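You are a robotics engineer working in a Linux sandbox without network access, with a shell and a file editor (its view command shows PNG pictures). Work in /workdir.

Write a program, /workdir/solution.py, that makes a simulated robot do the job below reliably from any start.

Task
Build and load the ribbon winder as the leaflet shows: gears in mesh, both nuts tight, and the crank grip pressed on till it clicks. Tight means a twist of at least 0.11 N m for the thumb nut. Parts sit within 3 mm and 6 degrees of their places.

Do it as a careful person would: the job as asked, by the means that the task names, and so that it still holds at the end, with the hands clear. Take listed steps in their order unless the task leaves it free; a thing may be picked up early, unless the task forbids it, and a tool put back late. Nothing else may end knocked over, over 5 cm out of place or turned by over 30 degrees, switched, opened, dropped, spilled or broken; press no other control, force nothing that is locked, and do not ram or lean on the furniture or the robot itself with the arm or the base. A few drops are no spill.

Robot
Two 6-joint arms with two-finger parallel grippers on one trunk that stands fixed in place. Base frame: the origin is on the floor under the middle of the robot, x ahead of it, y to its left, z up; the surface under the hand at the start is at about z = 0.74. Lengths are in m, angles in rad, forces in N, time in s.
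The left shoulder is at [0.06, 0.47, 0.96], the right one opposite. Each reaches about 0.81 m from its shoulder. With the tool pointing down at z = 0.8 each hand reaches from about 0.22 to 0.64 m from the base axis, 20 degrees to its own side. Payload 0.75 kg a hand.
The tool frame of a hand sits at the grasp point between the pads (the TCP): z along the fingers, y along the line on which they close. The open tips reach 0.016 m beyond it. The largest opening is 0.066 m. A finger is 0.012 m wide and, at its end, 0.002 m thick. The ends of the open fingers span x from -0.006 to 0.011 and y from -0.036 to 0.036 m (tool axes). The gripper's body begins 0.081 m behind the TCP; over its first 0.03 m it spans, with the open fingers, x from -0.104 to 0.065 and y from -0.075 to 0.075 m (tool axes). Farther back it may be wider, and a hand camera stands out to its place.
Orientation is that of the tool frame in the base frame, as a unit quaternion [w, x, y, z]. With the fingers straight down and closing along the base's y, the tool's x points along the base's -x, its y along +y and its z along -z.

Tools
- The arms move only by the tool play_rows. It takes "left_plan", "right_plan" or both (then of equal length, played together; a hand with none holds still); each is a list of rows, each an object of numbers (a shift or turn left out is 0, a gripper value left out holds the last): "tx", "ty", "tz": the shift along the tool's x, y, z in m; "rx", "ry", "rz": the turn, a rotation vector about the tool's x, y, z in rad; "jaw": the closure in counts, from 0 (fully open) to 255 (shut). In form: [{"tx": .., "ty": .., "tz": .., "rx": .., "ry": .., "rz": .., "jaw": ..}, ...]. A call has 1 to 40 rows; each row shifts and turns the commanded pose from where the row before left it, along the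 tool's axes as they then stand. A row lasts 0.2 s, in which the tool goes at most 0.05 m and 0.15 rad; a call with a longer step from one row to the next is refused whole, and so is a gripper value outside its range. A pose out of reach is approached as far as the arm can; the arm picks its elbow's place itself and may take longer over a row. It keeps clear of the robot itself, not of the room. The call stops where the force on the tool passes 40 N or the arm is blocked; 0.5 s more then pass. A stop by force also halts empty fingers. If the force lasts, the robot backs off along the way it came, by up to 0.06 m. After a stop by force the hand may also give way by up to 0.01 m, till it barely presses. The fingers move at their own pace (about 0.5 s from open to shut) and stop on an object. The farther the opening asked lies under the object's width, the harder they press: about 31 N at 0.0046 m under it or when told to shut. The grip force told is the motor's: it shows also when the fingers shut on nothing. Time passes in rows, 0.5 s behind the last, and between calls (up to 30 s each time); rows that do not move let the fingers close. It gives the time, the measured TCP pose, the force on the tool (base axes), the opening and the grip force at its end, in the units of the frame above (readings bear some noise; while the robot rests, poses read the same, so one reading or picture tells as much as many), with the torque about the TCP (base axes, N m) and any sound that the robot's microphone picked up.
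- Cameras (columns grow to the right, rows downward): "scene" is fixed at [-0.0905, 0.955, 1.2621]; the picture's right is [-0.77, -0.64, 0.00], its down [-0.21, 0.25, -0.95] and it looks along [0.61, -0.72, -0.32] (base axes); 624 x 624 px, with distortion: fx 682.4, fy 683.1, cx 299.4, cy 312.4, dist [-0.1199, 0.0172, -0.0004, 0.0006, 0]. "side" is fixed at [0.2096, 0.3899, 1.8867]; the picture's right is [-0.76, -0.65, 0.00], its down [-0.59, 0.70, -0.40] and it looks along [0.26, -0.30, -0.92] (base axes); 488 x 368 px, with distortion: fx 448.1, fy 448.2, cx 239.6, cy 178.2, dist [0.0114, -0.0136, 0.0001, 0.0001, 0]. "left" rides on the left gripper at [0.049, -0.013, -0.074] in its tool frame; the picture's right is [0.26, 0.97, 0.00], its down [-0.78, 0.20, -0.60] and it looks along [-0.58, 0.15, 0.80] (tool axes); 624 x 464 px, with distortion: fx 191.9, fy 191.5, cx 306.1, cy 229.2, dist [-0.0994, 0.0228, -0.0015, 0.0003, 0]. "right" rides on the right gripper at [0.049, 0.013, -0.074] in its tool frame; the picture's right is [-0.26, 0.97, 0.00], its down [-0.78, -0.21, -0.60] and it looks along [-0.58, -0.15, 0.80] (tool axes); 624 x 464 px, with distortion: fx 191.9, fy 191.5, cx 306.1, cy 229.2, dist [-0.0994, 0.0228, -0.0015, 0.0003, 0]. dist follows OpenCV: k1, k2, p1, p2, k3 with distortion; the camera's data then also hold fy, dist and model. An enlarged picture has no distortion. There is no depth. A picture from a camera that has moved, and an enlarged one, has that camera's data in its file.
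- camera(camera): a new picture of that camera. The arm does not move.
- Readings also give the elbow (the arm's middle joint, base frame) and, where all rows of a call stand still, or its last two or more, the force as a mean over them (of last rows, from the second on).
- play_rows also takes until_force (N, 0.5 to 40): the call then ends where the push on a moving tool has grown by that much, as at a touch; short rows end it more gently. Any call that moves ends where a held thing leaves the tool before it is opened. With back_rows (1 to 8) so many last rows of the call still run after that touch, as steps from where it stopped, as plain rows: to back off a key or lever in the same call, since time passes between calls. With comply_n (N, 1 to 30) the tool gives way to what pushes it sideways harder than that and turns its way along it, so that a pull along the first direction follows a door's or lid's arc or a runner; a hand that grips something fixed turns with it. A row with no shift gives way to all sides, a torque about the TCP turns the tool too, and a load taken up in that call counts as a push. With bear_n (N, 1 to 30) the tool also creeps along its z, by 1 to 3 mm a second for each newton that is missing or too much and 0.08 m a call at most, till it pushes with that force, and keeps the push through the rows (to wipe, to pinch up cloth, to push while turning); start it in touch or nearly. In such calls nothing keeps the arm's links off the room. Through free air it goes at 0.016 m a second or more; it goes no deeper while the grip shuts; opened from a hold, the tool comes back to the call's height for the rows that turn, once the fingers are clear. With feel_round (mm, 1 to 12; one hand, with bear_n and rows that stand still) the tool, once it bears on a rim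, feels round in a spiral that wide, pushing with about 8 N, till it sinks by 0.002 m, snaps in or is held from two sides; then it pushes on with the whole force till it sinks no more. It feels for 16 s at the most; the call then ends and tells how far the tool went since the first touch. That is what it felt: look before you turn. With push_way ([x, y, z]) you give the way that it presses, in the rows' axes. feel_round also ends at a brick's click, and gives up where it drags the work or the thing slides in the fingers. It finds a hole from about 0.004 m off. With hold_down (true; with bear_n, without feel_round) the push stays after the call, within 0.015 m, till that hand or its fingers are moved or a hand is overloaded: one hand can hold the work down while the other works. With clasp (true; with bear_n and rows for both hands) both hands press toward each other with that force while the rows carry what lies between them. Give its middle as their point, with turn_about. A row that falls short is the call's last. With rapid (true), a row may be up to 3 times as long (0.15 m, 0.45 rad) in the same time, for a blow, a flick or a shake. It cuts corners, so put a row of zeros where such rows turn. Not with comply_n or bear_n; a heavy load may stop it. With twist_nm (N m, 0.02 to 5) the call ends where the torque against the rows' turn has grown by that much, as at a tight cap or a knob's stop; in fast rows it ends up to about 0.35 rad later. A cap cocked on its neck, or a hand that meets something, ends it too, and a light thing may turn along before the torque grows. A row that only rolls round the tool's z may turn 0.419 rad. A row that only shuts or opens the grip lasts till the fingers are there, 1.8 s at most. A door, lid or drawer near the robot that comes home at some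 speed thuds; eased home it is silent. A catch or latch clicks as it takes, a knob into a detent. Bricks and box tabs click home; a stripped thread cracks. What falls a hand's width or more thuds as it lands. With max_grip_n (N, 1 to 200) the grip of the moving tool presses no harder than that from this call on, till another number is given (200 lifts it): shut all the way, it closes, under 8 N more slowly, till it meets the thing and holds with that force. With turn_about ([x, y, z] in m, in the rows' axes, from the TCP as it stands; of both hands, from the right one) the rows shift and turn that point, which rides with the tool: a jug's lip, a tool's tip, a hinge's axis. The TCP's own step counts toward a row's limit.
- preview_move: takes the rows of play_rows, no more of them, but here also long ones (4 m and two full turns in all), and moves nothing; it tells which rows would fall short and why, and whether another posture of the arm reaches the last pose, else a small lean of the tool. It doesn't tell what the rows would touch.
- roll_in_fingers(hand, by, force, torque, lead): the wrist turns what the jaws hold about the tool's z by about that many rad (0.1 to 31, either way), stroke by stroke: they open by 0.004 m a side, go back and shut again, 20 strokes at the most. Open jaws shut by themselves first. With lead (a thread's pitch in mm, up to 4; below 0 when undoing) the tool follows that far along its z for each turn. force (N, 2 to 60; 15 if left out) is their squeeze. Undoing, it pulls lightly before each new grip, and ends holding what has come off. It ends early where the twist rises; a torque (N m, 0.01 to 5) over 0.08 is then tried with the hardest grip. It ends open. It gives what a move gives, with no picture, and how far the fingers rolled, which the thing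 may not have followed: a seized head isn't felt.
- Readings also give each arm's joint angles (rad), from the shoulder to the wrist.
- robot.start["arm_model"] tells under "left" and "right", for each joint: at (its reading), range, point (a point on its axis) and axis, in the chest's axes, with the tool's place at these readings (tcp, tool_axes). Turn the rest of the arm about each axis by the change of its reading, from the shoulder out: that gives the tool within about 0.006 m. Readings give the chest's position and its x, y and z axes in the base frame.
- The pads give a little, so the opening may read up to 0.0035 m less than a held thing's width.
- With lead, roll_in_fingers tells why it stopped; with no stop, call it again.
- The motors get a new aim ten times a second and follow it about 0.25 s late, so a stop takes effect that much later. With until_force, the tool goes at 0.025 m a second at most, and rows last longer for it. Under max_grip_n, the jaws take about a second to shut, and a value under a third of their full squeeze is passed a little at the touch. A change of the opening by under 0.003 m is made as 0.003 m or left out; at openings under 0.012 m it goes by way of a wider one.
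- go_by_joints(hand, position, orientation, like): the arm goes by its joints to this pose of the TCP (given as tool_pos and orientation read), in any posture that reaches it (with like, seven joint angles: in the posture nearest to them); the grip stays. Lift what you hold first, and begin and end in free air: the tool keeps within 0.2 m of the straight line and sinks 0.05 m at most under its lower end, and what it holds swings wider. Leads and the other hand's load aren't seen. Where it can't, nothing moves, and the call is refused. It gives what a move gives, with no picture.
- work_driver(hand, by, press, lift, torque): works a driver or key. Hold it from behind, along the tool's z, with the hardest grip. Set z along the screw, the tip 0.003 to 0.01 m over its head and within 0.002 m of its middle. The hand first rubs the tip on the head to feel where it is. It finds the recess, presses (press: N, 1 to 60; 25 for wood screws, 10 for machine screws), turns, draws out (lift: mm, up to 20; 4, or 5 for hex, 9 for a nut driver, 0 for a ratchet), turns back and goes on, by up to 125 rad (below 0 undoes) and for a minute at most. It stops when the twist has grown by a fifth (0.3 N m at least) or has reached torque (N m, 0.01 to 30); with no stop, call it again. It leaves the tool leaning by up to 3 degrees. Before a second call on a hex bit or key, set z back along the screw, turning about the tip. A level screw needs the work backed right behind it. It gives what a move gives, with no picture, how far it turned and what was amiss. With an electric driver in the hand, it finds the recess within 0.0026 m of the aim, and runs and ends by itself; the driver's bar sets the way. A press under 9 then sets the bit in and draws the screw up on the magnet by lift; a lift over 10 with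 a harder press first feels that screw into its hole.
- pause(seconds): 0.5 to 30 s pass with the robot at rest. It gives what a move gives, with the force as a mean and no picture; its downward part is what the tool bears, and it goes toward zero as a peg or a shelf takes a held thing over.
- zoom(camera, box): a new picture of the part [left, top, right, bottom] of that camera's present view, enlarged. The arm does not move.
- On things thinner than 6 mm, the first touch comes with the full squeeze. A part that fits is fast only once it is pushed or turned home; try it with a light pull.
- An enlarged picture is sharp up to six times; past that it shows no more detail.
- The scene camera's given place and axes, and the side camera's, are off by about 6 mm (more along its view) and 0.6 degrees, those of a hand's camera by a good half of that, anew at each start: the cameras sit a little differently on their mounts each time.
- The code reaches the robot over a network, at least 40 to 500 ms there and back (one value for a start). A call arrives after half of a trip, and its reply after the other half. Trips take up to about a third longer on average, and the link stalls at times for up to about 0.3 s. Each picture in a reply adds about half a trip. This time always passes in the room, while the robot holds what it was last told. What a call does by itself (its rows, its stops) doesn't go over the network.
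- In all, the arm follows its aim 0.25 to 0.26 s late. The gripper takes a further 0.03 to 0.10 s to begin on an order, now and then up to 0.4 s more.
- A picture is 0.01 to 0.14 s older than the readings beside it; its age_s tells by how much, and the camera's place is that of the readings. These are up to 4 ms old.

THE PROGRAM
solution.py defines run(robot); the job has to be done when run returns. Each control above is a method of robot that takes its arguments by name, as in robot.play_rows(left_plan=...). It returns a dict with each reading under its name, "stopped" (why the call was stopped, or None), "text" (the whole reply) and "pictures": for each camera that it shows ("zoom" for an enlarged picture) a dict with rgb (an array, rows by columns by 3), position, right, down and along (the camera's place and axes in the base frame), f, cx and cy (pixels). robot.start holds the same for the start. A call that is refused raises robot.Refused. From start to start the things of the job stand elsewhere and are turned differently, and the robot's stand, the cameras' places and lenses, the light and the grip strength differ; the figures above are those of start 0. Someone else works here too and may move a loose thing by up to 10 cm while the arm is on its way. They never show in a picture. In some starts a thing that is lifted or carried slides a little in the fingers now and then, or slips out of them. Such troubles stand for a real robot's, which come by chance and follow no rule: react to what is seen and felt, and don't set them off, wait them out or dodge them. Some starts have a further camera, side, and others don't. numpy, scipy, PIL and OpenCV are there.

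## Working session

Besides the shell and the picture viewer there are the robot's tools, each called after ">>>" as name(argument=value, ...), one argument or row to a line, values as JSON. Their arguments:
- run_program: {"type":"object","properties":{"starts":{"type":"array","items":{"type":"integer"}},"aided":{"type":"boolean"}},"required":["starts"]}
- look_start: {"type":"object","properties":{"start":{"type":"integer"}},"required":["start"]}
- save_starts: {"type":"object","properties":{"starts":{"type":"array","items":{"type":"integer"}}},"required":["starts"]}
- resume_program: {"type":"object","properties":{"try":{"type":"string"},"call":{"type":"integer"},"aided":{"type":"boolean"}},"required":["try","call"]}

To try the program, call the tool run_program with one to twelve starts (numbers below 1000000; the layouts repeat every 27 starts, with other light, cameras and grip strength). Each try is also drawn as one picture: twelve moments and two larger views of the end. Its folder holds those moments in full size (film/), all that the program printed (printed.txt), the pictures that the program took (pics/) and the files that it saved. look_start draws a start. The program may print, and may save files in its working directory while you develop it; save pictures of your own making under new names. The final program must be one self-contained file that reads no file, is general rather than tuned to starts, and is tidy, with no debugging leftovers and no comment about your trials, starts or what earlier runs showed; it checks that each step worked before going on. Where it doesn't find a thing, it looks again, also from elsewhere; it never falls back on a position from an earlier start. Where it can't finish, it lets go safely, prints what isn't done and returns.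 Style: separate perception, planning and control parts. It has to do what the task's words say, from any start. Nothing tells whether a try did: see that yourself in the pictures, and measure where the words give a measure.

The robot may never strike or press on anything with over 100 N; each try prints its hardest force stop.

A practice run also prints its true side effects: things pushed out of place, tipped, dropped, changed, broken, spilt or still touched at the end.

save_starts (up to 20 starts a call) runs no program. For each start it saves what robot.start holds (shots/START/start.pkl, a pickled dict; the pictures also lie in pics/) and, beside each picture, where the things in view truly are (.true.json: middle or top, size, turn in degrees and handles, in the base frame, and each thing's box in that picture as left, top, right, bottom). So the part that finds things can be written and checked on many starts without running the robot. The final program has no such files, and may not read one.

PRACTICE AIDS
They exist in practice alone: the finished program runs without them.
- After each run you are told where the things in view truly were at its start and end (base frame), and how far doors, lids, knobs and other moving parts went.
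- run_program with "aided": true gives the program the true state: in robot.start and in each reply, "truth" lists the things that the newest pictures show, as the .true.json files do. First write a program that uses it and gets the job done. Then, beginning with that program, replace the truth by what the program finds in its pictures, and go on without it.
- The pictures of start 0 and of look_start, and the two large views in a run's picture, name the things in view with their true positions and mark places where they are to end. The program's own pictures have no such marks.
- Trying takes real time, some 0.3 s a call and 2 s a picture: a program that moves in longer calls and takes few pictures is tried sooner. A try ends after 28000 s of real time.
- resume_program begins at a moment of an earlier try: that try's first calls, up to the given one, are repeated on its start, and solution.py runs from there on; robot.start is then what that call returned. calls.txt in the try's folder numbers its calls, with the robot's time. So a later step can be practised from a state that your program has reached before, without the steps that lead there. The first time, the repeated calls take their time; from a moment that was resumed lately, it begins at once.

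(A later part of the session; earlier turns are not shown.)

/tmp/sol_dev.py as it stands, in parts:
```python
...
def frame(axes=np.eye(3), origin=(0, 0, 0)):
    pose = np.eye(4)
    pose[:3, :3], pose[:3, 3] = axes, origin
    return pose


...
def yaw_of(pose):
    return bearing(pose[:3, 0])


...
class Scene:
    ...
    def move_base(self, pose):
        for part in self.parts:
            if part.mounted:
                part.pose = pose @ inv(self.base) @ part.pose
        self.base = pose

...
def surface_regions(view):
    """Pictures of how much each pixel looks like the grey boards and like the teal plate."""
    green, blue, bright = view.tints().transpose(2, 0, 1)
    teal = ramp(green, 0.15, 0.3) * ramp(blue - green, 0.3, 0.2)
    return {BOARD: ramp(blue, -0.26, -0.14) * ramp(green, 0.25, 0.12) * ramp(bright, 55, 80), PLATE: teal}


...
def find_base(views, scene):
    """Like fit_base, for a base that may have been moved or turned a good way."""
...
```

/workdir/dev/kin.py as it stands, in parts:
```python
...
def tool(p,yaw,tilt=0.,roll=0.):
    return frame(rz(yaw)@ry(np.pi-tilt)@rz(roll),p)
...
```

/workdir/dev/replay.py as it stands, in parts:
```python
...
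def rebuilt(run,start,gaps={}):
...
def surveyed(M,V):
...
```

```bash
cd /workdir && cat src/50_plan.py
```

```text
# ======================================================================================
# Planning
# ======================================================================================

MARGINS = (0.012, 0.006, 0.003, 0.0015)
OPENING = 0.016
RELEASE = 0.008
UPRIGHT_REACH = 0.565
TRUNK_FRONT = 0.165
SPARE_PINCHES = {NUT: [(24.5, 8.5), (24.5, 11)], GRIP: [(12.4, 23), (13, 10)], SMALL_GEAR: [(38, 4)],
                 SPINDLE: [(57, 23.5)], FLANGE: [(57, 1.5)]}
SPINS = [frame(rz(angle)) for angle in np.arange(-180, 180, 12) * DEG]


def hand_pose(point, yaw, tilt=0.0):
    """The tool with its fingertips about the point, tilted outward along the heading."""
    axes = rz(yaw) @ ry(np.pi - tilt)
    return frame(axes, np.asarray(point) - axes @ PINCH)


def between(start, end, share):
    return twisted(start, twist_between(start, end) * share)


@functools.cache
def gripper_skin(millimetres):
    """Points all over the gripper at that opening, in the tool frame."""
    fingers = [hull.skin(step) for hull, step in zip(finger_hulls(millimetres * MM), (1.5 * MM, 4 * MM) * 2)]
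    return np.vstack(fingers + [hull.skin(5 * MM) for hull in BODY_HULLS]).astype(np.float32)


class Room:
    """Tells how near a pose brings the gripper, coming from above, to what a relief holds."""

    def __init__(self, relief, margins=MARGINS):
        self.relief, self.top = relief, relief.heights.max()
        self.grown = {margin: cv2.dilate(relief.heights, disc(margin, MAP_STEP)) for margin in margins}

    def clearance(self, pose, gap, load=np.zeros((0, 3)), headroom=1.2 * MM):
        points = apply(pose, np.vstack([gripper_skin(round(min(gap, FULL_GAP) / MM)), load]))
        points = points[points[:, 2] < self.top + headroom]
        cells = self.relief.cells(points)
        return next((margin for margin, heights in self.grown.items()
                     if (points[:, 2] > heights[cells] + headroom).all()), 0)


def strain(model, pose, lift=0.07):
    """How awkward the arm's posture is at the pose and above it; infinite where it can't get there."""
    if apply(pose, BODY_HULLS[0].corners)[:, 0].min() < TRUNK_FRONT:
        return np.inf
    worst = 0
    for height in (0, lift):
        q = model.inverse(raised(pose, height))
        if q is None or (abs(q - model.offsets - USED_RANGE.mean(1)) > np.ptp(USED_RANGE, axis=1) / 2).any():
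            return np.inf
        worst = max(worst, 8 * max(0, 0.95 - q[2]) ** 2 + 0.15 * q[5] ** 2 + 0.5 * q[3] ** 2 + 4 * max(0, 0.5 - q[4])
                    + 20 * max(0, q[1] - 1.12))
    return worst


def pose_cost(model, room, pose, gap, own=None):
    """The cost of having the open gripper at the pose: posture, tilt and nearness to things."""
    tilt = np.arccos(np.clip(-pose[2, 2], -1, 1))
    if tilt > 56 * DEG or abs(pose[2, 1]) > 0.5:
        return np.inf
    cost = strain(model, pose) + tilt ** 2 + 8 * pose[2, 1] ** 2
    if cost == np.inf or own and not (own.clearance(pose, gap) and own.clearance(pose, gap - OPENING + RELEASE)):
        return np.inf
    clearance = room.clearance(pose, gap)
    return cost + 0.005 / clearance if clearance else np.inf


@dataclass
class Take:
    """How one arm takes a part."""
    cost: float
    model: ArmModel
    pose: np.ndarray       # the tool's
    swung: np.ndarray      # the part's, once the fingers are shut
    grasp: np.ndarray      # the tool's in the part's frame, but for a turn about the part's axis
    width: float
    opening: float


@dataclass
class Move:
    """How a part is taken, and the pose in which it is put down."""
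    cost: float
    take: Take
    goal: np.ndarray
    staging: bool = False

    @property
    def put(self):
        return self.goal @ self.take.grasp


def grasps(part, staging):
    """Ways to pinch a part, each as the tool's pose in the part's frame, the width pinched and a cost."""
    if part.shape is NUT and not staging:
        return [(hand_pose((-PINCH[0], 0, (part.pinch[1] - 1.5) * MM), 0), part.pinch[0] * MM, 0)]
    tilts = [0, 10, 20, 30, 40, 45, 50] if lean_of(part.pose) < 10 * DEG else range(-180, 180, 5)
    ways = []
    for cost, (width, height) in enumerate([part.pinch] + SPARE_PINCHES.get(part.shape, []) * staging):
        for tilt in tilts:
            depth = 4 if cost else 1.5
            if part.shape is GRIP:
                depth = np.interp(abs(abs(tilt) - 90), (0, 20, 50), (4.8, 3.7, 2.4))
            ways.append((hand_pose(height * MM * UP, 0, tilt * DEG) @ shift(0, 0, depth * MM), width * MM, cost))
    return ways + (end_grasps(part, [0], [0], [0]) if part.shape is GRIP and staging else [])


def end_grasps(part, askews, asides, tilts):
    """Ways to pinch a lying part by its ends: so many degrees from corner to corner, so many millimetres aside."""
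    across = frame(rot((np.pi / 2, 0, 0)), part.middle)
    return [(across @ hand_pose(np.array([aside, 0, -3]) * MM, (yaw + askew) * DEG, tilt * DEG), 2 * part.middle[2],
             1 + (abs(askew) + abs(aside)) / 10)
            for yaw, askew, aside, tilt in itertools.product((0, 180), askews, asides, tilts)]


def plan_takes(scene, models, part, ways, skew=0, slack=0):
    """The takes of a part that the ways to pinch it allow, cheapest first.

    With a skew, the closing fingers swing it round by that angle. They may come to rest the slack too high.
    """
    sunk = slack + np.clip((scene.ground().resting(part.shape, part.pose) - part.pose)[2, 3], 0, 3 * MM)
    pose, alone = raised(part.pose, sunk), Relief(0)
    alone.add_points(apply(pose, part.shape.skin))
    room, own = Room(scene.relief([part])), Room(alone, MARGINS[-1:])
    takes = []
    for grasp, width, extra in ways:
        opening = (width + 0.01 * abs(np.sin(skew))) / np.cos(skew) + OPENING
        tips = [pose @ spin @ grasp @ shift(*PINCH) for spin in SPINS]
        tools = [frame(rz(skew) @ tip[:3, :3], tip[:3, 3]) @ shift(*-PINCH) for tip in tips]
        for model in models if opening < FULL_GAP or not skew else ():
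            costs = [pose_cost(model, room, tool, opening, own) for tool in tools]
            if min(costs) < np.inf:
                tool, spin = raised(tools[np.argmin(costs)], -sunk), SPINS[np.argmin(costs)]
                takes.append(Take(min(costs) + extra, model, tool, tool @ inv(spin @ grasp), grasp, width, opening))
    return sorted(takes, key=lambda take: take.cost)


def cheapest_put(model, room, grasp, gap, goals):
    """The cost and the part's pose for the best of the goals, each a pose with a cost of its own."""
    poses = [(goal @ spin, extra) for goal, extra in goals for spin in SPINS]
    return min(((extra + pose_cost(model, room, pose @ grasp, gap), pose) for pose, extra in poses),
               key=lambda put: put[0], default=(np.inf, None))


def plan_move(room, takes, goals):
    """The cheapest way to bring a part to one of the goals by one of the takes, or None."""
    best = Move(np.inf, None, None)
    for take in takes:
        if take.cost + min((extra for _, extra in goals), default=np.inf) < best.cost:
            cost, goal = cheapest_put(take.model, room, take.grasp, take.width + OPENING, goals)
            best = min(best, Move(take.cost + cost, take, goal), key=lambda move: move.cost)
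    return best if best.take else None


def plan_put(scene, model, part, held, width, tiers):
    """The tool's pose and the part's for bringing a held part to a goal of the first list that has one in reach."""
    room = Room(scene.relief([part]))
    for goals in tiers:
        cost, goal = cheapest_put(model, room, inv(held), width + OPENING, goals)
        if cost < np.inf:
            return goal @ inv(held), goal
    raise Trouble(f"the {part.name} cannot be put down as it is held")


def aligned(tool, held, goal):
    """The tool's pose, changed as little as can be, that puts the held part's origin and axis at the goal's."""
    axes = tool[:3, :3] @ held[:3, :3]
    return frame(turn_onto(axes[:, 2], goal[:3, 2]) @ axes, goal[:3, 3]) @ inv(held)


def plan_look(scene, models, point):
    """An arm and a pose of its tool from which its camera sees the point well, or as well as it can."""
    room = Room(scene.relief())
    options = [(model, hand_pose(point + height * UP, bearing(point - model.shoulder), tilt * DEG) @ shift(0, 0, -back))
               for model in models for height in (0.03, 0.06) for tilt in (0, 15, 30, 45)
               for back in (0.01, 0.05, 0.12, 0.2)]
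    costs = [pose_cost(model, room, pose, FULL_GAP) + 20 * norm(pose[:3, 3] - point) for model, pose in options]
    if min(costs) == np.inf:
        raise Trouble("a thing lies out of reach")
    model, pose = options[np.argmin(costs)]
    return model.side, pose


def staging_spots(scene, models, part, keep_out):
    """A few free, flat places, each with a cost for how unhandy it is for the right arm."""
    ground, patch = scene.ground(), disc(0.045, MAP_STEP)
    rough = cv2.dilate(scene.relief([part]).heights, patch) - cv2.erode(ground.heights, patch)
    spots = ground_grid(0, 0.015, ((0.3, 0.6), (-0.5, 0.45))).reshape(-1, 3)
    spots[:, 2] = ground.under(spots)
    spots = spots[(rough[ground.cells(spots)] < MM) & scene.holds(spots) & ~plate_covers(scene.base, spots, 0.05)]
    spots = spots[~keep_out(spots, 0.05)]
    away = norm((spots - models[0].shoulder)[:, :2])
    costs = 8 * abs(away - 0.47) + 30 * np.maximum(away - 0.53, 0) + 2 * norm((spots - scene.base[:3, 3])[:, :2])
    chosen = []
    for index in np.argsort(costs):
        if all(norm(spots[index] - other) > 0.1 for other, _ in chosen):
            chosen.append((spots[index], costs[index]))
    return chosen


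def staging_tiers(scene, models, part, keep_out):
    """Lists of goals on free places, the most wanted first.

    They have the part upright, then leaning so that it falls upright, then on its side, then further over.
    A goal on its side also costs what it then takes to pick the part up for standing it up.
    """
    spots, ground, room = staging_spots(scene, models, part, keep_out), scene.ground(), Room(scene.relief([part]))

    def leaning(lean, some):
        return [(raised(ground.resting(part.shape, frame(turn, spot) @ shift(*-part.middle)), MM * (lean > 0)), cost)
                for turn in attitudes([lean], 30) for spot, cost in some]

    def next_cost(goal):
        width, height = np.array(part.pinch) * MM
        tools = [goal @ hand_pose(height * UP, spin, tilt * DEG) for spin in (0, np.pi) for tilt in (-40, 50)]
        return min(pose_cost(model, room, tool, width + OPENING) for model in models for tool in tools)

    yield leaning(0, spots[:3])
    yield leaning(0, spots[3:])
    for lean in range(20, part.rights_from + 1, 15):
        yield leaning(lean, spots[:2])
    if part.shape in (GRIP, NUT):
        for some in (spots[:2], spots[2:6]):
            yield [(goal, cost + next_cost(goal)) for goal, cost in leaning(89, some)]
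    for lean in range(105, 181, 15):
        yield leaning(lean, spots[:2])


def take_tiers(scene, models, part):
    """Lists of takes for moving a part, the surest first. The last ones get the grip from close behind an edge."""
    skews = [(0,), (20, -20), (40, -40), (55, -55)] if part.shape is GRIP else [(0,)]
    for slack, some in itertools.product((0, 2.5 * MM), skews):
        yield [take for skew in some for take in plan_takes(scene, models, part, grasps(part, True), skew * DEG, slack)]
    for slack in (0, 2.5 * MM, 5 * MM, 8 * MM) if part.shape is GRIP else ():
        yield plan_takes(scene, models, part, end_grasps(part, (0, 12, -12), (0, 4, -4), (0, 4, 8)), 0, slack)


def plan_staging(scene, models, part, keep_out):
    """A move that leaves the part handier than it is, or None."""
    room = Room(scene.relief([part]))
    for takes in take_tiers(scene, models, part):
        for goals in staging_tiers(scene, models, part, keep_out) if takes else ():
            move = plan_move(room, takes, goals)
            if move:
                move.staging = True
                return move
    return None


def plan_fetch(scene, models, part):
    """The move that brings the part to its seat or, failing that, to a handier place; None if there is neither.

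    The grip is stood up first, so that the hand can press it straight down.
    """
    lying = part.shape is GRIP and lean_of(part.pose) > 20 * DEG
    takes = [] if lying else plan_takes(scene, models, part, grasps(part, False))
    return (plan_move(Room(scene.relief([part])), takes, [(scene.seat(part), 0)])
            or plan_staging(scene, models, part, nowhere))


def nowhere(points, margin):
    return np.zeros(len(points), bool)


def plate_covers(pose, points, margin):
    local = apply(inv(pose), points)[..., :2]
    return norm(np.maximum(abs(local) - np.array(PLATE_SIZE[:2]) * MM / 2, 0)) < margin


def base_in_reach(models, base, slack=0.0):
    """Whether the right hand reaches both studs from straight above, and the left its posts at a slant."""
    posts = apply(base, np.array([[x, 0, 0] for x in (CRANK_X, SPINDLE_X, SUPPLY_X)]) * MM)
    right, left = (norm((posts - model.shoulder)[:, :2]) for model in models)
    return right[:2].max() < UPRIGHT_REACH - 0.01 + slack and left[1:].max() < 0.68 + slack


def plan_drag(scene, models):
    """Poses of the base along the way to where the hands reach its posts, clear of the boards."""
    rims = np.vstack([apply(board, BOARD.points) for board in scene.boards])
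    corners = np.array(rectangle(*PLATE_SIZE)) * MM
    start, ways = scene.base, []
    for x, y in ground_grid(0, 0.01, ((0.27, 0.46), (-0.16, 0.08))).reshape(-1, 3)[:, :2]:
        end = frame(start[:3, :3], (x, y, start[2, 3]))
        if base_in_reach(models, end) and apply(end, corners)[:, 0].min() > NEAR_EDGE + 0.02:
            for bend in (0, 0.5, 1):
                knee = frame(start[:3, :3], start[:3, 3] + (bend * (x - start[0, 3]), 0, 0))
                way = [between(a, b, share) for a, b in ((start, knee), (knee, end)) for share in (0.25, 0.5, 0.75, 1)]
                tight = sum(plate_covers(pose, rims, margin).any() / margin
                            for pose in way[1:] if pose[0, 3] < start[0, 3] - 0.01 for margin in (0.002, 0.012, 0.03))
                ways.append((norm(end[:3, 3] - start[:3, 3]) + 0.01 * bend + 0.0003 * tight, way))
    if not ways:
        raise Trouble("there is no place for the base within reach")
    return min(ways, key=lambda way: way[0])[1]


def plan_towing_grasp(scene, models):
    """The arm and the tool's pose for pulling the base by a bare post, as low as can be."""
    room = Room(scene.relief())
    shaft = apply(scene.base, scene.tow_post())
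    options = []
    for model, height, turn, tilt in itertools.product(models, (36, 44, 52, 62), range(-30, 31, 10), range(0, 51, 5)):
        heading = bearing(shaft - model.shoulder) + turn * DEG
        pose = hand_pose(shaft + height * MM * UP, heading, tilt * DEG) @ shift(0, 0, 8 * MM)
        options.append((pose_cost(model, room, pose, 0.024) + height / 15 + (turn / 30) ** 2, model.side, pose))
    cost, side, pose = min(options, key=lambda option: option[0])
    if cost == np.inf:
        raise Trouble("the base is out of reach")
    return side, pose


def towing_pose(model, grasp, start, place):
    """The tool's pose, from its grasp of a post at the start, when the post has come to a new place."""
    turn = bearing(place - model.shoulder) - bearing(start - model.shoulder)
    return shift(*(place - start)[:2], 0) @ swivelled(grasp, start, turn)


def eased(count):
    """Shares of a way for so many rows at full speed, with a gentle start and end."""
    steps = np.r_[0.4, np.ones(max(0, count - 1)), 0.5, 0.2] if count > 1 else np.array([0.7, 0.3])
    return np.cumsum(steps) / steps.sum()


def joints_for(model, pose):
    q = model.inverse(pose)
    if q is None:
        raise Trouble(f"the {model.side} arm cannot reach that far")
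    return q


def joints_toward(model, pose):
    """Joint angles for the pose or, where the arm would be all but stretched, for one nearer the shoulder."""
    wrist = pose[:3, 3] - HAND * pose[:3, 2] - model.shoulder
    excess = norm(wrist[:2]) - np.sqrt(0.6035 ** 2 - wrist[2] ** 2)
    return joints_for(model, shift(*(-max(0, excess) * unit(wrist[:2])), 0) @ pose)


def straight_path(model, start, end, step):
    """Joint angles, row by row, that take the tool straight from one pose to another."""
    whole = twist_between(start, end)
    count = int(max(norm(whole[3:]) / step, norm(whole[:3]) / (5 * step))) + 1
    return [joints_toward(model, between(start, end, share)) for share in eased(count)]


def swing_path(model, start, end):
    """Joint angles, row by row, that turn evenly while the fingertips change their height evenly."""
    first, last = joints_toward(model, start), joints_toward(model, end)
    heights = apply(start, PINCH)[2], apply(end, PINCH)[2]
    rough = [model.forward(q) for q in np.linspace(first, last, 9)]
    lengths = sum(norm(twist_between(a, b).reshape(2, 3)) for a, b in itertools.pairwise(rough))
    path = []
    for share in eased(int(max(lengths / [0.12, 0.035])) + 1):
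        q = first + (last - first) * share
        passed = model.forward(q)
        level = joints_toward(model, raised(passed, np.interp(share, (0, 1), heights) - apply(passed, PINCH)[2]))
        path.append(q if abs(level - q).max() > 0.5 else level)
    return path


def plan_travel(model, room, start, end, gap, load=np.zeros((0, 3))):
    """A path up from one pose, across as low as is safe, and down to another."""
    tips = apply(start, PINCH)[2], apply(end, PINCH)[2]
    for level in min(tips) + np.arange(0, 0.2, 0.015):
        up, over = (raised(pose, max(0, level - tip)) for pose, tip in zip((start, end), tips))
        across = swing_path(model, up, over)
        poses = [model.forward(q) for a, b in itertools.pairwise(across) for q in (a, (a + b) / 2)]
        if all(room.clearance(pose, gap, load, 0.012) == MARGINS[0] for pose in poses):
            return ((straight_path(model, start, up, 0.015) if level > tips[0] else []) + across
                    + (straight_path(model, over, end, 0.015) if level > tips[1] else []))
    raise Trouble("there is no free way for the arm")
```

```bash
cd /workdir && cat src/10_arm.py src/30_view.py; cat dev/t15.py dev/replay.py
```

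```text
# ======================================================================================
# Model of an arm and its gripper
# ======================================================================================

UPPER_ARM = np.array([0.06, 0.0, 0.3])
FOREARM = 0.3
HAND = 0.1997
JOINT_AXES = (2, 1, 1, 2, 1, 2)
USED_RANGE = np.array([[-2.82, 2.82], [-1.62, 1.2], [0.38, 2.92], [-2.82, 2.82], [0.15, 2.02], [-2.82, 2.82]])
FULL_GAP = 0.066
FULL_SQUEEZE = 200
TIP = 0.016
PINCH = np.array([0.0036, 0.0, TIP])


class ArmModel:
    """Kinematics of one arm, with the joint offsets and the camera mount found by calibration."""

    def __init__(self, side, start):
        self.side = side
        self.signs = np.array([-1, 1, 1, -1, 1, -1]) if side == "left" else np.ones(6)
        self.shoulder = np.add(start["chest position"], start["arm_model"][side]["point"][1])
        picture = start["pictures"][side]
        axes = Rotation.from_matrix(np.transpose([picture[key] for key in ("right", "down", "along")]))
        self.given_mount = inv(self.read_pose(start)) @ frame(axes.as_matrix(), picture["position"])
        self.errors = np.zeros(12)
        self.tint = np.zeros(2)

    @property
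    def offsets(self):
        return self.errors[:6]

    @property
    def mount(self):
        return twisted(self.given_mount, self.errors[6:])

    def links(self, q):
        steps = (frame(rz(q[0]), self.shoulder), frame(ry(q[1])), frame(ry(q[2]), UPPER_ARM),
                 frame(rz(q[3]), FOREARM * UP), frame(ry(q[4])), frame(rz(q[5]), HAND * UP))
        return list(itertools.accumulate(steps, np.matmul))

    def forward(self, q):
        return self.links(q)[-1]

    def screws(self, q, point):
        """The twist about the point that each joint gives, as the columns of a matrix."""
        return np.array([np.r_[link[:3, axis], np.cross(link[:3, axis], point - link[:3, 3])]
                         for link, axis in zip(self.links(q), JOINT_AXES)]).T

    def inverse(self, pose):
        """The joint angles, elbow up, that give the pose; None if it is out of reach."""
        wrist = pose[:3, 3] - HAND * pose[:3, 2] - self.shoulder
        upper, crook = norm(UPPER_ARM), np.arctan2(UPPER_ARM[0], UPPER_ARM[2])
        cosine = (wrist @ wrist - upper ** 2 - FOREARM ** 2) / (2 * upper * FOREARM)
        if abs(cosine) > 1:
            return None
        bend = np.arccos(cosine)
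        waist = bearing(wrist)
        shoulder = (np.arctan2(norm(wrist[:2]), wrist[2]) - crook
                    - np.arctan2(FOREARM * np.sin(bend), upper + FOREARM * cosine))
        rest = (rz(waist) @ ry(shoulder + bend + crook)).T @ pose[:3, :3]
        return np.array([waist, shoulder, bend + crook, bearing(rest[:, 2]), lean_of(rest),
                         np.arctan2(rest[2, 1], -rest[2, 0])])

    def read_pose(self, reply):
        w, x, y, z = reply[self.side + "_orientation"]
        return frame(Rotation.from_quat([x, y, z, w]).as_matrix(), reply[self.side + "_tool_pos"])

    def read_joints(self, reply):
        return np.array(reply[self.side + "_joint angles"])[[0, 1, 3, 4, 5, 6]] * self.signs

    def true_pose(self, reply):
        """Where the tool really is when the motors read as in the reply."""
        q = self.read_joints(reply)
        return self.forward(q + self.offsets) @ inv(self.forward(q)) @ self.read_pose(reply)


def finger_ridges(back, gap, sign):
    """The four corners of a finger's section, so far behind its tip, in the tool frame."""
    low, high = -1.28 * MM - 0.358 * back, 8.58 * MM + 0.199 * back
    inner, outer = gap / 2 - 0.07 * MM + 0.1 * back, gap / 2 + 1.82 * MM + 0.443 * back
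    return np.array([[x, sign * y, TIP - back] for x, y in
                     ((low, inner), (high, inner), (high, outer), (low, outer))])


class Hull:
    """A convex body between two four-cornered sections."""

    def __init__(self, front, back):
        self.corners = np.vstack([front, back])
        faces = [front, back] + [np.array([front[i - 1], front[i], back[i]]) for i in range(4)]
        normals = unit(np.array([np.cross(face[1] - face[0], face[2] - face[0]) for face in faces]))
        anchors = np.array([face[0] for face in faces])
        self.normals = normals * np.sign(np.sum(normals * (anchors - self.corners.mean(0)), 1))[:, None]
        self.levels = np.sum(self.normals * anchors, 1)

    @classmethod
    def box(cls, xs, ys, zs):
        ring = ((xs[0], ys[0]), (xs[1], ys[0]), (xs[1], ys[1]), (xs[0], ys[1]))
        return cls(*(np.array([[x, y, z] for x, y in ring]) for z in zs))

    def skin(self, step):
        """Points all over the body's faces."""
        def spread(start, end):
            return np.linspace(start, end, int(np.max(norm(end - start)) / step) + 2).reshape(-1, 3)
        front, back = self.corners[:4], self.corners[4:]
        faces = [(front[i - 1], front[i], back[i - 1], back[i]) for i in range(4)] + [(*front[:2], *front[:1:-1])]
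        return np.vstack([spread(*np.split(spread(np.array([a, c]), np.array([b, d])).reshape(-1, 2, 3), 2, 1))
                          for a, b, c, d in faces])

    def entry(self, eye, rays, margin):
        """How far each ray goes till it meets the body; infinite if it misses."""
        rate = rays @ self.normals.T
        with np.errstate(divide="ignore", invalid="ignore"):
            reach = (self.levels + margin - self.normals @ eye) / rate
        near, far = np.where(rate < 0, reach, 0).max(-1), np.where(rate >= 0, reach, np.inf).min(-1)
        return np.where(near < far, near, np.inf)


def finger_hulls(gap):
    hulls = []
    for sign in (1, -1):
        hulls.append(Hull(finger_ridges(0, gap, sign), finger_ridges(0.06, gap, sign)))
        knuckle = [finger_ridges(back, gap, sign) for back in (0.045, 0.097)]
        knuckle[0][1:3, 0] += 0.002
        knuckle[1][1:3, 0] += 0.006
        hulls.append(Hull(*knuckle))
    return hulls


BODY_HULLS = [Hull.box((-0.107, 0.068), (-0.078, 0.078), (-0.14, -0.078)),
              Hull.box((0.03, 0.068), (-0.032, 0.032), (-0.09, -0.068))]


# ======================================================================================
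# Perception: pictures and edges
# ======================================================================================

class View:
    """A picture from a hand's camera, with the readings of the moment."""

    def __init__(self, picture, model, reply):
        self.model, self.reply = model, reply
        self.gap = reply[model.side + "_finger_gap"]
        self.image = cv2.GaussianBlur(picture["rgb"].astype(np.float32), (0, 0), 0.6)
        self.size = np.array(self.image.shape[1::-1])
        self.focal = np.array([picture["f"], picture.get("fy", picture["f"])])
        self.centre = np.array([picture["cx"], picture["cy"]]) - 0.5
        self.distortion = np.array(picture.get("dist", np.zeros(5)), float)
        self.finger_depth = None
        self.update()

    def update(self):
        """Takes over the arm's present calibration."""
        self.tool = self.model.true_pose(self.reply)
        self.pose = self.tool @ self.model.mount
        self.eye = self.pose[:3, 3]

    def project(self, points):
        local = (points - self.eye) @ self.pose[:3, :3]
        flat = local[..., :2] / np.maximum(local[..., 2:], np.maximum(1e-4, norm(local)[..., None] / 3))
        x, y = flat[..., 0], flat[..., 1]
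        k1, k2, p1, p2, k3 = self.distortion
        r2 = x * x + y * y
        gain = 1 + r2 * (k1 + r2 * (k2 + r2 * k3))
        return np.stack([x * gain + 2 * p1 * x * y + p2 * (r2 + 2 * x * x),
                         y * gain + 2 * p2 * x * y + p1 * (r2 + 2 * y * y)], -1) * self.focal + self.centre

    def rays(self, pixels):
        """Unit rays through the pixels, in the camera's axes."""
        flat = ((pixels - self.centre) / self.focal).reshape(-1, 1, 2)
        flat = cv2.undistortPointsIter(flat, np.eye(3), self.distortion, None, None, (3, 12, 1e-5))[:, 0]
        return unit(np.c_[flat, np.ones(len(flat))]).reshape(*pixels.shape[:-1], 3)

    def sample(self, pixels, image=None, mode=cv2.INTER_LINEAR):
        image = self.image if image is None else image
        grid = pixels.reshape(len(pixels), -1, 2).astype(np.float32)
        values = cv2.remap(image, grid, None, mode, borderMode=cv2.BORDER_REPLICATE)
        return values.reshape(pixels.shape[:-1] + image.shape[2:])

    def clear(self, pixels, distance):
        """Which pixels lie in the picture with no finger nearer than the distance."""
        if self.finger_depth is None:
            mount = self.model.mount
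            grid = np.dstack(np.meshgrid(*(np.arange(0.0, size + 2, 3) for size in self.size)))
            rays = self.rays(grid) @ mount[:3, :3].T
            depth = np.min([hull.entry(mount[:3, 3], rays, 0.5 * MM) for hull in finger_hulls(self.gap)], 0)
            depth[rays[..., 2] < -0.05] = 0
            self.finger_depth = cv2.erode(np.minimum(depth, 9).astype(np.float32), np.ones((3, 3)))
        inside = np.all((pixels > 2) & (pixels < self.size - 3), -1)
        return inside & (self.sample(pixels / 3, self.finger_depth, cv2.INTER_NEAREST) > distance)

    def sees(self, points):
        return self.clear(self.project(points), norm(points - self.eye))

    def tints(self):
        """Per pixel: the logarithms of green over red and of blue over red, and the brightness."""
        logs = np.log(self.image + 4)
        return np.dstack([logs[..., 1:] - logs[..., :1] - self.model.tint, self.image.max(2)]).astype(np.float32)

    def paint(self, colour):
        """A picture of how much each pixel has of a colour."""
        green, blue, bright = self.tints().transpose(2, 0, 1)
        return {"red": lambda: ramp(green, -0.5, -0.8),
                "reddish": lambda: ramp(green, -0.3, -0.6),
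                "yellow": lambda: ramp(green - blue, 0.45, 0.9) * ramp(green, -0.6, -0.45),
                "blue": lambda: ramp(blue - green, 0.2, 0.4) * ramp(blue, 0.4, 0.7),
                "wood": lambda: ramp(blue, -0.15, -0.25),
                "white": lambda: 2 * np.log(self.image[..., 2] + 20),
                "black": lambda: -np.log(bright + 10)}[colour]()

    def uncovered(self, bodies):
        """A picture that is zero where the bodies show, and one elsewhere."""
        mask = np.ones(self.image.shape[:2], np.float32)
        for shape, pose in bodies:
            for radius, bottom, top, x, y in shape.solids:
                rims = np.vstack([circle(16) * (radius + 1.5 * MM) + [x, y, z] for z in (bottom, top + MM)])
                if (apply(inv(self.pose) @ pose, rims)[:, 2] > 0).all():
                    cv2.fillConvexPoly(mask, cv2.convexHull(np.int32(self.project(apply(pose, rims)))), 0)
        return mask

    def gradients(self):
        soft = cv2.GaussianBlur(np.sqrt(self.image), (0, 0), np.clip(self.focal[0] / 400, 0.6, 2.5))
        return [cv2.Sobel(soft, cv2.CV_32F, *order, scale=np.clip(self.focal[0] / 400, 1, 2.5))
                for order in ((1, 0), (0, 1))]


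@dataclass
class Matches:
    """Edge points of a model against the edges found beside them in one picture."""
    rows: np.ndarray       # pixels that each point moves across its edge, per twist of the model
    misses: np.ndarray     # pixels from each point to the edge found
    weights: np.ndarray    # zero where no edge was found
    pixels: np.ndarray

    def normal_equations(self, tolerance):
        weights = self.weights / (1 + (self.misses / tolerance) ** 2) / tolerance ** 2
        return self.rows.T @ (self.rows * weights[:, None]), self.rows.T @ (weights * self.misses)

    def support(self, tolerance):
        """How many of the points lie on an edge."""
        return np.sum(self.weights * np.exp(-0.5 * (self.misses / tolerance) ** 2))


def shown_edges(view, shape, pose, others=(), behind_fingers=True):
    """The model's edge points that the view shows: places, pixels and edge normals in the picture."""
    points, tangents = shape.edges(apply(inv(pose), view.eye))
    points, tangents = apply(pose, points), tangents @ pose[:3, :3].T
    pixels = view.project(points)
    along = view.project(points + 0.1 * MM * tangents) - pixels
    keep = np.ones(len(points), bool)
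    if behind_fingers and len(points):
        keep = view.clear(pixels, norm(points - view.eye) + 3 * MM)
    for other, place in others:
        keep &= ~other.hides(apply(inv(place), points), apply(inv(place), view.eye), 0.7 * MM)
    return points[keep], pixels[keep], unit(along[keep] @ [[0, 1], [-1, 0]])


def match_edges(view, shape, pose, reach, others=(), region=None, behind_fingers=True):
    """Looks across each shown edge point, so many pixels either way, for the best edge.

    With a region (a picture of values from 0 to 1) only its border counts.
    """
    points, pixels, normals = shown_edges(view, shape, pose, others, behind_fingers)
    if not len(points):
        return Matches(np.zeros((0, 6)), np.zeros(0), np.zeros(0), pixels)
    step = 0.5 if reach < 8 else 1.0
    offsets = np.arange(-reach - 2, reach + 2.01, step)
    line = pixels[:, None] + normals[:, None] * offsets[:, None]
    colours = view.sample(line)
    strength = norm(ndimage.gaussian_filter1d(colours, 0.6 / step, 1, order=1, mode="nearest")) / step
    contrast = strength / (2 * np.sqrt(colours.mean(2) + 8))
    merit = np.sqrt(contrast) * np.exp(-0.5 * (offsets / (0.7 * reach)) ** 2)
    merit[:, 1:-1] *= (strength[:, 1:-1] >= strength[:, :-2]) & (strength[:, 1:-1] >= strength[:, 2:])
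    merit[:, abs(offsets) > reach] = 0
    if behind_fingers:
        merit *= view.clear(line, norm(points - view.eye)[:, None] + 3 * MM)
    if region is not None:
        drop = view.sample(line - 2 * normals[:, None], region) - view.sample(line + 2 * normals[:, None], region)
        merit *= drop ** 2 * (drop > 0.3)
    index, best = np.arange(len(points)), np.clip(merit.argmax(1), 1, len(offsets) - 2)
    before, peak, after = (strength[index, best + side] for side in (-1, 0, 1))
    misses = offsets[best] + step * np.clip((after - before) / (2 * (2 * peak - before - after) + 1e-6), -1, 1)
    weights = (merit[index, best] > 0) * np.clip((contrast[index, best] - 0.1) / 0.4, 0, 1)
    moved = view.project(points[:, None] + 0.1 * MM * np.eye(3)) - pixels[:, None]
    slopes = np.einsum("nij,nj->ni", moved, normals) / (0.1 * MM)
    return Matches(np.c_[np.cross(points - pose[:3, 3], slopes), slopes], misses, weights, pixels)

from replay import *
M,V=rebuilt('056_start226','057_start226',{44:.024});sc=surveyed(M,V)
print([m.errors.round(3) for m in M.values()],sc.table,sc.base[:3,3],yaw_of(sc.base)/DEG,[(p.name,None if p.pose is None else p.centre.round(3)) for p in sc.parts])
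sc.move_base(frame(rz(112*DEG),(.298,-.045,sc.table)))
ims=[]
for n in (76,91,94):
    v=V[n];pose,sh=find_base([v],sc);print(n,sh,pose[:3,3],yaw_of(pose)/DEG,lean_of(pose)/DEG,edge_count([v],BASE,pose))
    ims.append(draw(v,[(shown_edges(v,BASE,pose)[1],(255,0,255))],1.5))
    ims.append(cv2.resize(np.uint8(np.dstack([surface_regions(v)[PLATE]*255]*3)),None,fx=1.5,fy=1.5))
cv2.imwrite('/tmp/a.png',np.vstack([np.hstack(ims[:2]),np.hstack(ims[2:4])])[...,::-1])
# views of a run without a log, rebuilt from its pictures
from load import *
import json
from PIL import Image
def rebuilt(run,start,gaps={}):
    S=pickle.load(open('runs/'+start+'/log.pkl','rb'))[0][2];M={h:ArmModel(h,S) for h in SIDES};V={}
    for f in sorted(glob.glob('runs/'+run+'/pics/*.json')):
        n,kind=f.split('/')[-1][:-5].split('_');n=int(n)
        if n==0 or kind not in('left','right','zoom'): continue
        p=json.load(open(f));p['rgb']=np.array(Image.open(f[:-4]+'png').convert('RGB'))
        cam=frame(Rotation.from_matrix(np.transpose([p[k] for k in('right','down','along')])).as_matrix(),p['position'])
        def make(h):
            T=cam@inv(M[h].given_mount);q=M[h].inverse(T)
            if q is None: return None
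            x,y,z,w=Rotation.from_matrix(T[:3,:3]).as_quat()
            return View(p,M[h],{h+'_orientation':[w,x,y,z],h+'_tool_pos':T[:3,3],h+'_finger_gap':gaps.get(n,.066),h+'_joint angles':np.insert(q*M[h].signs,2,0)})
        V[n]=make(kind) if kind!='zoom' else {h:make(h) for h in SIDES}
    return M,V
def surveyed(M,V):
    ks=sorted(V);F=[V[ks[0]]['right'],V[ks[7]]['left']];tours=[[V[k] for k in ks[1:7]],[V[k] for k in ks[8:14]]]
    for f,t in zip(F,tours):
        print(calibrate_mount(f))
        for v in t: v.update()
        balance_white(f.model,t)
    views=tours[0]+tours[1];poses=calibrate_arms(list(M.values()),F,views)
    for v in V.values():
        for w in (v.values() if isinstance(v,dict) else [v]):
            if w: w.update()
    return read_scene(views,poses[:2],poses[2])
```

```bash
cd /workdir && cat src/35_calib.py src/25_scene.py src/00_head.py; cat runs/056_start226/calls.txt | sed -n 40,100p | cut -c1-200
```

```text
# ======================================================================================
# Perception: calibration of the arms on the fingers, the two boards and the base plate
# ======================================================================================

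TABLE_GUESS = 0.74
WORK_AREA = ((0.2, 0.76), (-0.58, 0.52))
WOOD_TINT = np.array([-0.15, -0.41])
ERROR_SPREAD = np.r_[np.array([1, 1, 1, 3, 3, 5]) * DEG, [0.35 * DEG] * 3, np.array([4, 3, 6]) * MM]
READING_SPREAD = np.r_[[0.05 * DEG] * 3, [0.25 * MM] * 3]


def balance_white(model, views):
    """Finds the camera's colour cast from the wood, which fills most of the work area."""
    grid = ground_grid(TABLE_GUESS, 0.01, ((0.24, 0.42), (-0.5, 0.5)))
    model.tint = np.zeros(2)
    wood = np.vstack([view.sample(view.project(grid), view.tints())[view.sees(grid)] for view in views])
    unclipped = wood[:, 2] <= max(245, np.percentile(wood[:, 2], 20))
    model.tint = np.median(wood[unclipped, :2], 0) - WOOD_TINT


def surface_regions(view):
    """Pictures of how much each pixel looks like the grey boards and like the teal plate."""
    green, blue, bright = view.tints().transpose(2, 0, 1)
    teal = ramp(green, 0.15, 0.3) * ramp(blue - green, 0.3, 0.2)
    return {BOARD: ramp(blue, -0.26, -0.14) * ramp(green, 0.25, 0.12) * ramp(bright, 55, 80), PLATE: teal}


def finger_outline(gap):
    paths = []
    for sign in (1, -1):
        tip, near, far = (finger_ridges(back, gap, sign) / MM for back in (0, 0.022, 0.03))
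        trim = np.array([0.6, 0, 0])
        paths += [path[::sign] for path in ([near[2], tip[2]], [tip[1] - trim, tip[0] + trim], [tip[0], far[0]])]
    return Shape(paths=paths, step=1.0)


def mount_rows(view, point):
    """The twist about the point that the camera gets from each error of its mount."""
    axes = view.tool[:3, :3]
    return np.block([[axes, np.zeros((3, 3))], [np.cross(axes.T, point - view.eye).T, axes]])


def finger_equations(view, reach):
    """Normal equations for the camera's mount, from the outline of the open fingers."""
    bright = view.image.max(2)
    _, labels = cv2.connectedComponents((bright > 0.6 * np.median(bright[:40])).astype(np.uint8), connectivity=4)
    fingers = (labels != 1 + np.bincount(labels[:40].ravel())[1:].argmax()).astype(np.float32)
    matches = match_edges(view, finger_outline(view.gap), view.tool, reach, region=fingers, behind_fingers=False)
    matrix, vector = matches.normal_equations(max(0.4, reach / 4))
    rows = -mount_rows(view, view.tool[:3, 3])
    return rows.T @ matrix @ rows, rows.T @ vector, matches.support(1.0) / len(matches.misses)


def calibrate_mount(view):
    """Fits the camera's mount to a picture of the open fingers; True if it fits."""
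    prior = np.diag(ERROR_SPREAD[6:] ** -2)
    for reach in (60, 50, 40, 25, 15, 8, 5, 3, 3, 3):
        matrix, vector, share = finger_equations(view, reach)
        view.model.errors[6:] += np.linalg.solve(matrix + prior, vector - prior @ view.model.errors[6:])
        view.update()
    return share > 0.7


def guess_slab(views, regions, shape, size, yaws, side=0):
    """The rough pose of a board or of the plate, from where the views show its colour."""
    step = 0.005
    grid = ground_grid(TABLE_GUESS + size[2] * MM, step, WORK_AREA)
    votes, total = np.zeros((2,) + grid.shape[:2])
    for view, region in zip(views, regions):
        weight = view.sees(grid) / norm(grid - view.eye) ** 3
        votes += weight * view.sample(view.project(grid), region[shape])
        total += weight
    evidence = ((2 * votes - total) / (total + 1e-6)).astype(np.float32)
    offsets = ground_grid(0, step, ((-0.2, 0.2 + step / 2),) * 2)
    best = []
    for yaw in yaws:
        inside = np.all(abs(offsets @ rz(yaw))[..., :2] < np.array(size[:2]) * MM / 2, -1)
        score = cv2.filter2D(evidence, -1, inside.astype(np.float32), borderType=cv2.BORDER_CONSTANT) / inside.sum()
        score[grid[..., 1] * side < 0] = -1
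        best.append((score.max(), yaw, *grid.reshape(-1, 3)[score.argmax(), :2]))
    _, yaw, x, y = max(best)
    return frame(rz(yaw), (x, y, TABLE_GUESS))


def loosened(matrix, vector, spread):
    """Normal equations of a twist that is itself uncertain by the spread."""
    gain = np.linalg.inv(np.eye(6) + matrix * spread ** 2)
    return gain @ matrix, gain @ vector


def calibrate_arms(models, finger_views, views):
    """Fits both arms' errors and the poses of the boards and the plate to the survey.

    Gives these poses (gear board, spool board, plate), each with its origin on the table.
    """
    regions = [surface_regions(view) for view in views]
    shapes = (BOARD, BOARD, PLATE)
    poses = [guess_slab(views, regions, BOARD, BOARD_SIZE, np.arange(-24, 25, 4) * DEG, side) for side in (-1, 1)]
    poses.append(guess_slab(views, regions, PLATE, PLATE_SIZE, np.arange(0, 180, 6) * DEG))
    first = {model: 12 * index for index, model in enumerate(models)}
    spread = np.r_[ERROR_SPREAD, ERROR_SPREAD, [0.5, 0.1, 0.1] * 3, 0.01]
    for reach in (30, 30, 25, 20, 15, 10, 7, 5, 3, 3, 2, 2):
        matrix = np.diag(spread ** -2.0)
        vector = -matrix @ np.r_[models[0].errors, models[1].errors, np.zeros(9), poses[0][2, 3] - TABLE_GUESS]
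        for view in finger_views:
            part = slice(first[view.model] + 6, first[view.model] + 12)
            own_matrix, own_vector, _ = finger_equations(view, 3)
            matrix[part, part] += own_matrix
            vector[part] += own_vector
        found = dict.fromkeys(models, 0)
        for (view, region), (index, pose) in itertools.product(zip(views, regions), enumerate(poses)):
            matches = match_edges(view, shapes[index], pose, reach, region=region[shapes[index]])
            found[view.model] += matches.support(0.7)
            model, origin = view.model, pose[:3, 3]
            rows = np.zeros((6, 34))
            rows[:, first[model]:first[model] + 12] = -np.c_[
                model.screws(model.read_joints(view.reply) + model.offsets, origin), mount_rows(view, origin)]
            rows[[2, 3, 4, 5], [24 + 3 * index, 25 + 3 * index, 26 + 3 * index, 33]] = 1
            own_matrix, own_vector = loosened(*matches.normal_equations(max(0.4, reach / 4)), READING_SPREAD)
            matrix += rows.T @ own_matrix @ rows
            vector += rows.T @ own_vector
        change = np.linalg.solve(matrix, vector)
        for model in models:
            model.errors += change[first[model]:first[model] + 12]
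        poses = [twisted(pose, np.r_[0, 0, change[24 + 3 * index:27 + 3 * index], change[33]])
                 for index, pose in enumerate(poses)]
        for view in finger_views + views:
            view.update()
    if min(found.values()) < 200:
        raise Trouble("the arms could not be calibrated on the boards")
    return poses


# ======================================================================================
# Model of the scene
# ======================================================================================

MAP_AREA = ((0.0, 0.92), (-0.8, 0.8))
SEARCH_AREA = ((0.17, 0.86), (-0.62, 0.58))
NEAR_EDGE = 0.19
MAP_STEP = 1.5 * MM
MAP_CORNER = np.array(MAP_AREA)[:, 0]


def ground_grid(height, step, area):
    xs, ys = (np.arange(low, high, step) for low, high in area)
    return np.dstack([*np.meshgrid(xs, ys, indexing="ij"), np.full((len(xs), len(ys)), height)])


def disc(radius, step):
    return cv2.getStructuringElement(cv2.MORPH_ELLIPSE, (2 * round(radius / step) + 1,) * 2)


class Relief:
    """The height of what stands on the table, at each place."""

    def __init__(self, table):
        self.heights = np.full(np.int32(np.ptp(MAP_AREA, axis=1) / MAP_STEP), table, np.float32)

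    def cells(self, points):
        cells = np.clip(np.rint((points[..., :2] - MAP_CORNER) / MAP_STEP), 0, np.array(self.heights.shape) - 1)
        return cells[..., 0].astype(int), cells[..., 1].astype(int)

    def add_slab(self, pose, size):
        corners = apply(pose, np.array(rectangle(*size)[:4]) * MM)
        cv2.fillConvexPoly(self.heights, np.int32(self.cells(corners))[::-1].T.copy(), float(corners[:, 2].mean()))

    def add_points(self, points):
        np.maximum.at(self.heights, self.cells(points), points[:, 2])

    def under(self, points):
        return self.heights[self.cells(points)]

    def resting(self, shape, pose):
        """The pose, let down or lifted till the shape rests on the relief."""
        points = apply(pose, shape.skin)
        return raised(pose, np.percentile(self.under(points) - points[:, 2], 99))


class Scene:
    """What is known of the things on the table."""

    def __init__(self, boards, base):
        self.boards, self.base = boards, base
        self.table = boards[0][2, 3]
        self.parts = make_kit()

    def holds(self, points, beyond=0.135):
        """Which points lie in the kit's part of the table, at most so far beyond the boards' middles."""
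        xs, ys = np.array([board[:2, 3] for board in self.boards]).T
        return ((points[..., 0] > NEAR_EDGE + 0.02) & (points[..., 0] < xs.max() + beyond)
                & (points[..., 1] > ys.min() - 0.27) & (points[..., 1] < ys.max() + 0.25))

    def bodies(self, without=()):
        """Shape and pose of the base and of each part whose place is known."""
        return [(BASE, self.base)] + [(part.shape, part.pose) for part in self.parts
                                      if part.pose is not None and part not in without]

    def slabs(self):
        return [(self.base, PLATE_SIZE)] + [(board, BOARD_SIZE) for board in self.boards]

    def over_slabs(self, points, ways):
        """How far inside a slab's rim each line from a point crosses the level of its top; below zero outside."""
        insides = []
        for pose, size in self.slabs():
            start, along = apply(inv(pose), points), ways @ pose[:3, :3]
            crossings = start + along * (size[2] * MM - start[..., 2:]) / along[..., 2:]
            insides.append((np.array(size[:2]) * MM / 2 - abs(crossings[:, :2])).min(1))
        return np.max(insides, 0)

    def behind_slabs(self, points, eye):
        """Which of the points lie beside a slab and are hidden by it from the eye."""
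        beside = (self.over_slabs(points, UP) < 0) & (points[:, 2] < self.table + BOARD_SIZE[2] * MM)
        return beside & (self.over_slabs(points, eye - points) > -1.5 * MM)

    def ground(self):
        relief = Relief(self.table)
        for slab in self.slabs():
            relief.add_slab(*slab)
        return relief

    def relief(self, without=()):
        relief = self.ground()
        for shape, pose in self.bodies(without):
            relief.add_points(apply(pose, shape.skin))
        return relief

    def seat(self, part):
        """The pose that the part is to have on the base."""
        x, _, height = np.array(part.post) * MM
        place = np.array([x, 0, height])
        if part.shape is GRIP:
            place += rz(yaw_of(inv(self.base) @ self.parts[0].pose)) @ (PIN_X * MM, 0, 0)
        return self.base @ shift(*place)

    def height(self, part):
        """How high the part is over its seat."""
        return (inv(self.seat(part)) @ part.pose)[2, 3]

    def is_seated(self, part):
        return part.mounted and self.height(part) < 2.5 * MM

    def tow_post(self):
        """The foot, in the base's frame, of a tall post that is still bare."""
        taken = any(part.mounted and part.shape is SPINDLE for part in self.parts)
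        return np.array([SUPPLY_X if taken else SPINDLE_X, 0, 0]) * MM

    def move_base(self, pose):
        for part in self.parts:
            if part.mounted:
                part.pose = pose @ inv(self.base) @ part.pose
        self.base = pose
"""Builds and loads the ribbon winder.

The hand cameras calibrate the arms and find the parts. The base is pulled to where the hands reach it
from above, and the parts are fitted in the leaflet's order, each checked before the next.

The file has five parts: geometry and models, perception, planning, control and the job itself.
Lengths are in metres unless a table says millimetres; poses are 4 x 4 matrices in the base frame.
"""
import functools
import itertools
from dataclasses import dataclass

import cv2
import numpy as np
from scipy import ndimage, optimize
from scipy.spatial.transform import Rotation

MM = 0.001
DEG = np.pi / 180
UP = np.array([0.0, 0.0, 1.0])
BALL = np.vstack([np.eye(3), -np.eye(3), np.array(list(itertools.product((-1, 1), repeat=3))) / np.sqrt(3)])
SIDES = {"right": -1, "left": 1}


class Trouble(Exception):
    """A step that did not work out."""


# A picture with nothing usable in it may also end a fit with one of the numeric errors.
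MISHAPS = (Trouble, ValueError, IndexError, cv2.error)


# ======================================================================================
# Geometry
# ======================================================================================

def rot(vector):
    return cv2.Rodrigues(np.asarray(vector, float))[0]


def rotvec(matrix):
    return Rotation.from_matrix(matrix).as_rotvec()


def ry(angle):
    c, s = np.cos(angle), np.sin(angle)
    return np.array([[c, 0, s], [0, 1, 0], [-s, 0, c]])


def rz(angle):
    c, s = np.cos(angle), np.sin(angle)
    return np.array([[c, -s, 0], [s, c, 0], [0, 0, 1]])


def frame(axes=np.eye(3), origin=(0, 0, 0)):
    pose = np.eye(4)
    pose[:3, :3], pose[:3, 3] = axes, origin
    return pose


def shift(x, y, z):
    return frame(origin=(x, y, z))


def inv(pose):
    return frame(pose[:3, :3].T, -pose[:3, :3].T @ pose[:3, 3])


def apply(pose, points):
    return np.asarray(points) @ pose[:3, :3].T + pose[:3, 3]


def twisted(pose, twist):
    """The pose turned about its own origin by twist[:3] and moved by twist[3:], in base axes."""
    return frame(rot(twist[:3]) @ pose[:3, :3], pose[:3, 3] + twist[3:])


def twist_between(start, end):
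    return np.r_[rotvec(end[:3, :3] @ start[:3, :3].T), end[:3, 3] - start[:3, 3]]


def raised(pose, height):
    return shift(0, 0, height) @ pose


def swivelled(pose, point, angle):
    """The pose turned about an upright line through the point."""
    return shift(*point) @ frame(rz(angle)) @ shift(*-point) @ pose


def norm(vectors):
    return np.linalg.norm(vectors, axis=-1)


def unit(vectors):
    return vectors / (norm(vectors)[..., None] + 1e-12)


def ramp(values, low, high):
    return np.clip((values - low) / (high - low), 0, 1).astype(np.float32)


def bearing(vector):
    return np.arctan2(vector[1], vector[0])


def yaw_of(pose):
    return bearing(pose[:3, 0])


def lean_of(pose):
    return np.arccos(np.clip(pose[2, 2], -1, 1))


def turn_onto(start, end):
    """The least rotation that takes one unit vector to another."""
    axis = np.cross(start, end)
    if norm(axis) < 1e-9:
        axis = 1e-9 * np.cross(start, [0.6, 0.8, 0])
    return rot(axis / norm(axis) * np.arctan2(norm(axis), start @ end))

40 108.2 s play_rows
41 109.9 s play_rows
42 111.5 s play_rows
43 113.3 s play_rows
44 114.9 s play_rows
45 116.6 s play_rows
46 118.3 s play_rows
47 120.0 s play_rows
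48 121.6 s play_rows
49 123.2 s play_rows
50 125.0 s play_rows
51 126.6 s play_rows
52 128.3 s play_rows
53 129.9 s play_rows
54 131.1 s play_rows
55 134.2 s play_rows
56 140.2 s play_rows
57 144.7 s play_rows
58 145.0 s camera
59 149.9 s play_rows
60 150.3 s camera
61 153.0 s play_rows
62 153.3 s camera
63 157.8 s play_rows
64 158.1 s camera
65 164.3 s play_rows
66 164.7 s camera
67 168.7 s play_rows
68 169.0 s camera
69 172.2 s play_rows
70 172.6 s camera
71 178.5 s play_rows
72 178.8 s camera
73 183.5 s play_rows
74 183.8 s camera
75 186.4 s play_rows
76 186.8 s camera
77 191.2 s play_rows
78 191.5 s camera
79 197.8 s play_rows
80 198.1 s camera
81 202.1 s play_rows
82 202.4 s camera
83 205.8 s play_rows
84 206.2 s camera
85 212.4 s play_rows
86 212.7 s camera
87 217.7 s play_rows
88 218.1 s camera
89 220.7 s play_rows
90 221.1 s camera
91 225.5 s play_rows
92 225.8 s camera
93 232.0 s play_rows
94 232.4 s camera
95 236.6 s play_rows
96 236.9 s camera
97 240.1 s play_rows
98 240.4 s camera
99 247.2 s play_rows
100 247.5 s camera
```

```bash
cd /workdir && cat runs/056_start226/printed.txt | head -30; cat > dev/t16.py <<'E'
from replay import *
M,V=rebuilt('056_start226','057_start226',{44:.024});sc=surveyed(M,V)
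print(sc.base[:3,3],yaw_of(sc.base)/DEG)
for n in sorted(V):
    if 28<n<80 and not isinstance(V[n],dict): print(n,V[n].model.side,V[n].tool[:3,3].round(3))
import pickle
for v in V.values():
    pass
for n in (58,76):
  for yaw in (85,95,108,120):
    for off in ((0,0),(.03,0),(0,.03),(0,-.03)):
        sc.move_base(frame(rz(yaw*DEG),(.298+off[0],-.045+off[1],sc.table)))
        pose,sh=find_base([V[n]],sc);print(n,yaw,off,round(sh,2),pose[:3,3].round(3),round(yaw_of(pose)/DEG))
v=V[58]
cv2.imwrite('/tmp/a.png',np.hstack([np.uint8(v.image),np.uint8(np.dstack([surface_regions(v)[PLATE]*255]*3))])[...,::-1])
E
time python dev/t16.py
```

```text
large gear, attempt 1: the base is nowhere to be seen
large gear, attempt 2: the base is nowhere to be seen
large gear, attempt 3: the base is nowhere to be seen
large gear, attempt 4: the base is nowhere to be seen
large gear, attempt 5: the base is nowhere to be seen
large gear, attempt 6: the base is nowhere to be seen
large gear, attempt 7: the base is nowhere to be seen
large gear, attempt 8: the base is nowhere to be seen
Stopped: the large gear could not be fitted.
Not done: large gear, small gear, geared spindle, empty core, top flange, spindle nut, crank nut, crank grip, supply roll.
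True
True
[0.55 0.01 0.74] 107.49988287205942
29 left [0.52 0.38 0.96]
31 left [0.5  0.38 0.97]
35 left [0.51 0.17 0.98]
37 left [0.45 0.1  0.96]
40 left [0.36 0.12 0.98]
44 left [0.55 0.01 0.83]
76 right [ 0.3  -0.04  0.88]
79 right [ 0.42 -0.33  0.99]Traceback (most recent call last):
  File "/workdir/dev/t16.py", line 13, in <module>
    pose,sh=find_base([V[n]],sc);print(n,yaw,off,round(sh,2),pose[:3,3].round(3),round(yaw_of(pose)/DEG))
                       ~^^^
KeyError: 58

real	0m24.161s
user	0m22.038s
sys	0m0.977s
```

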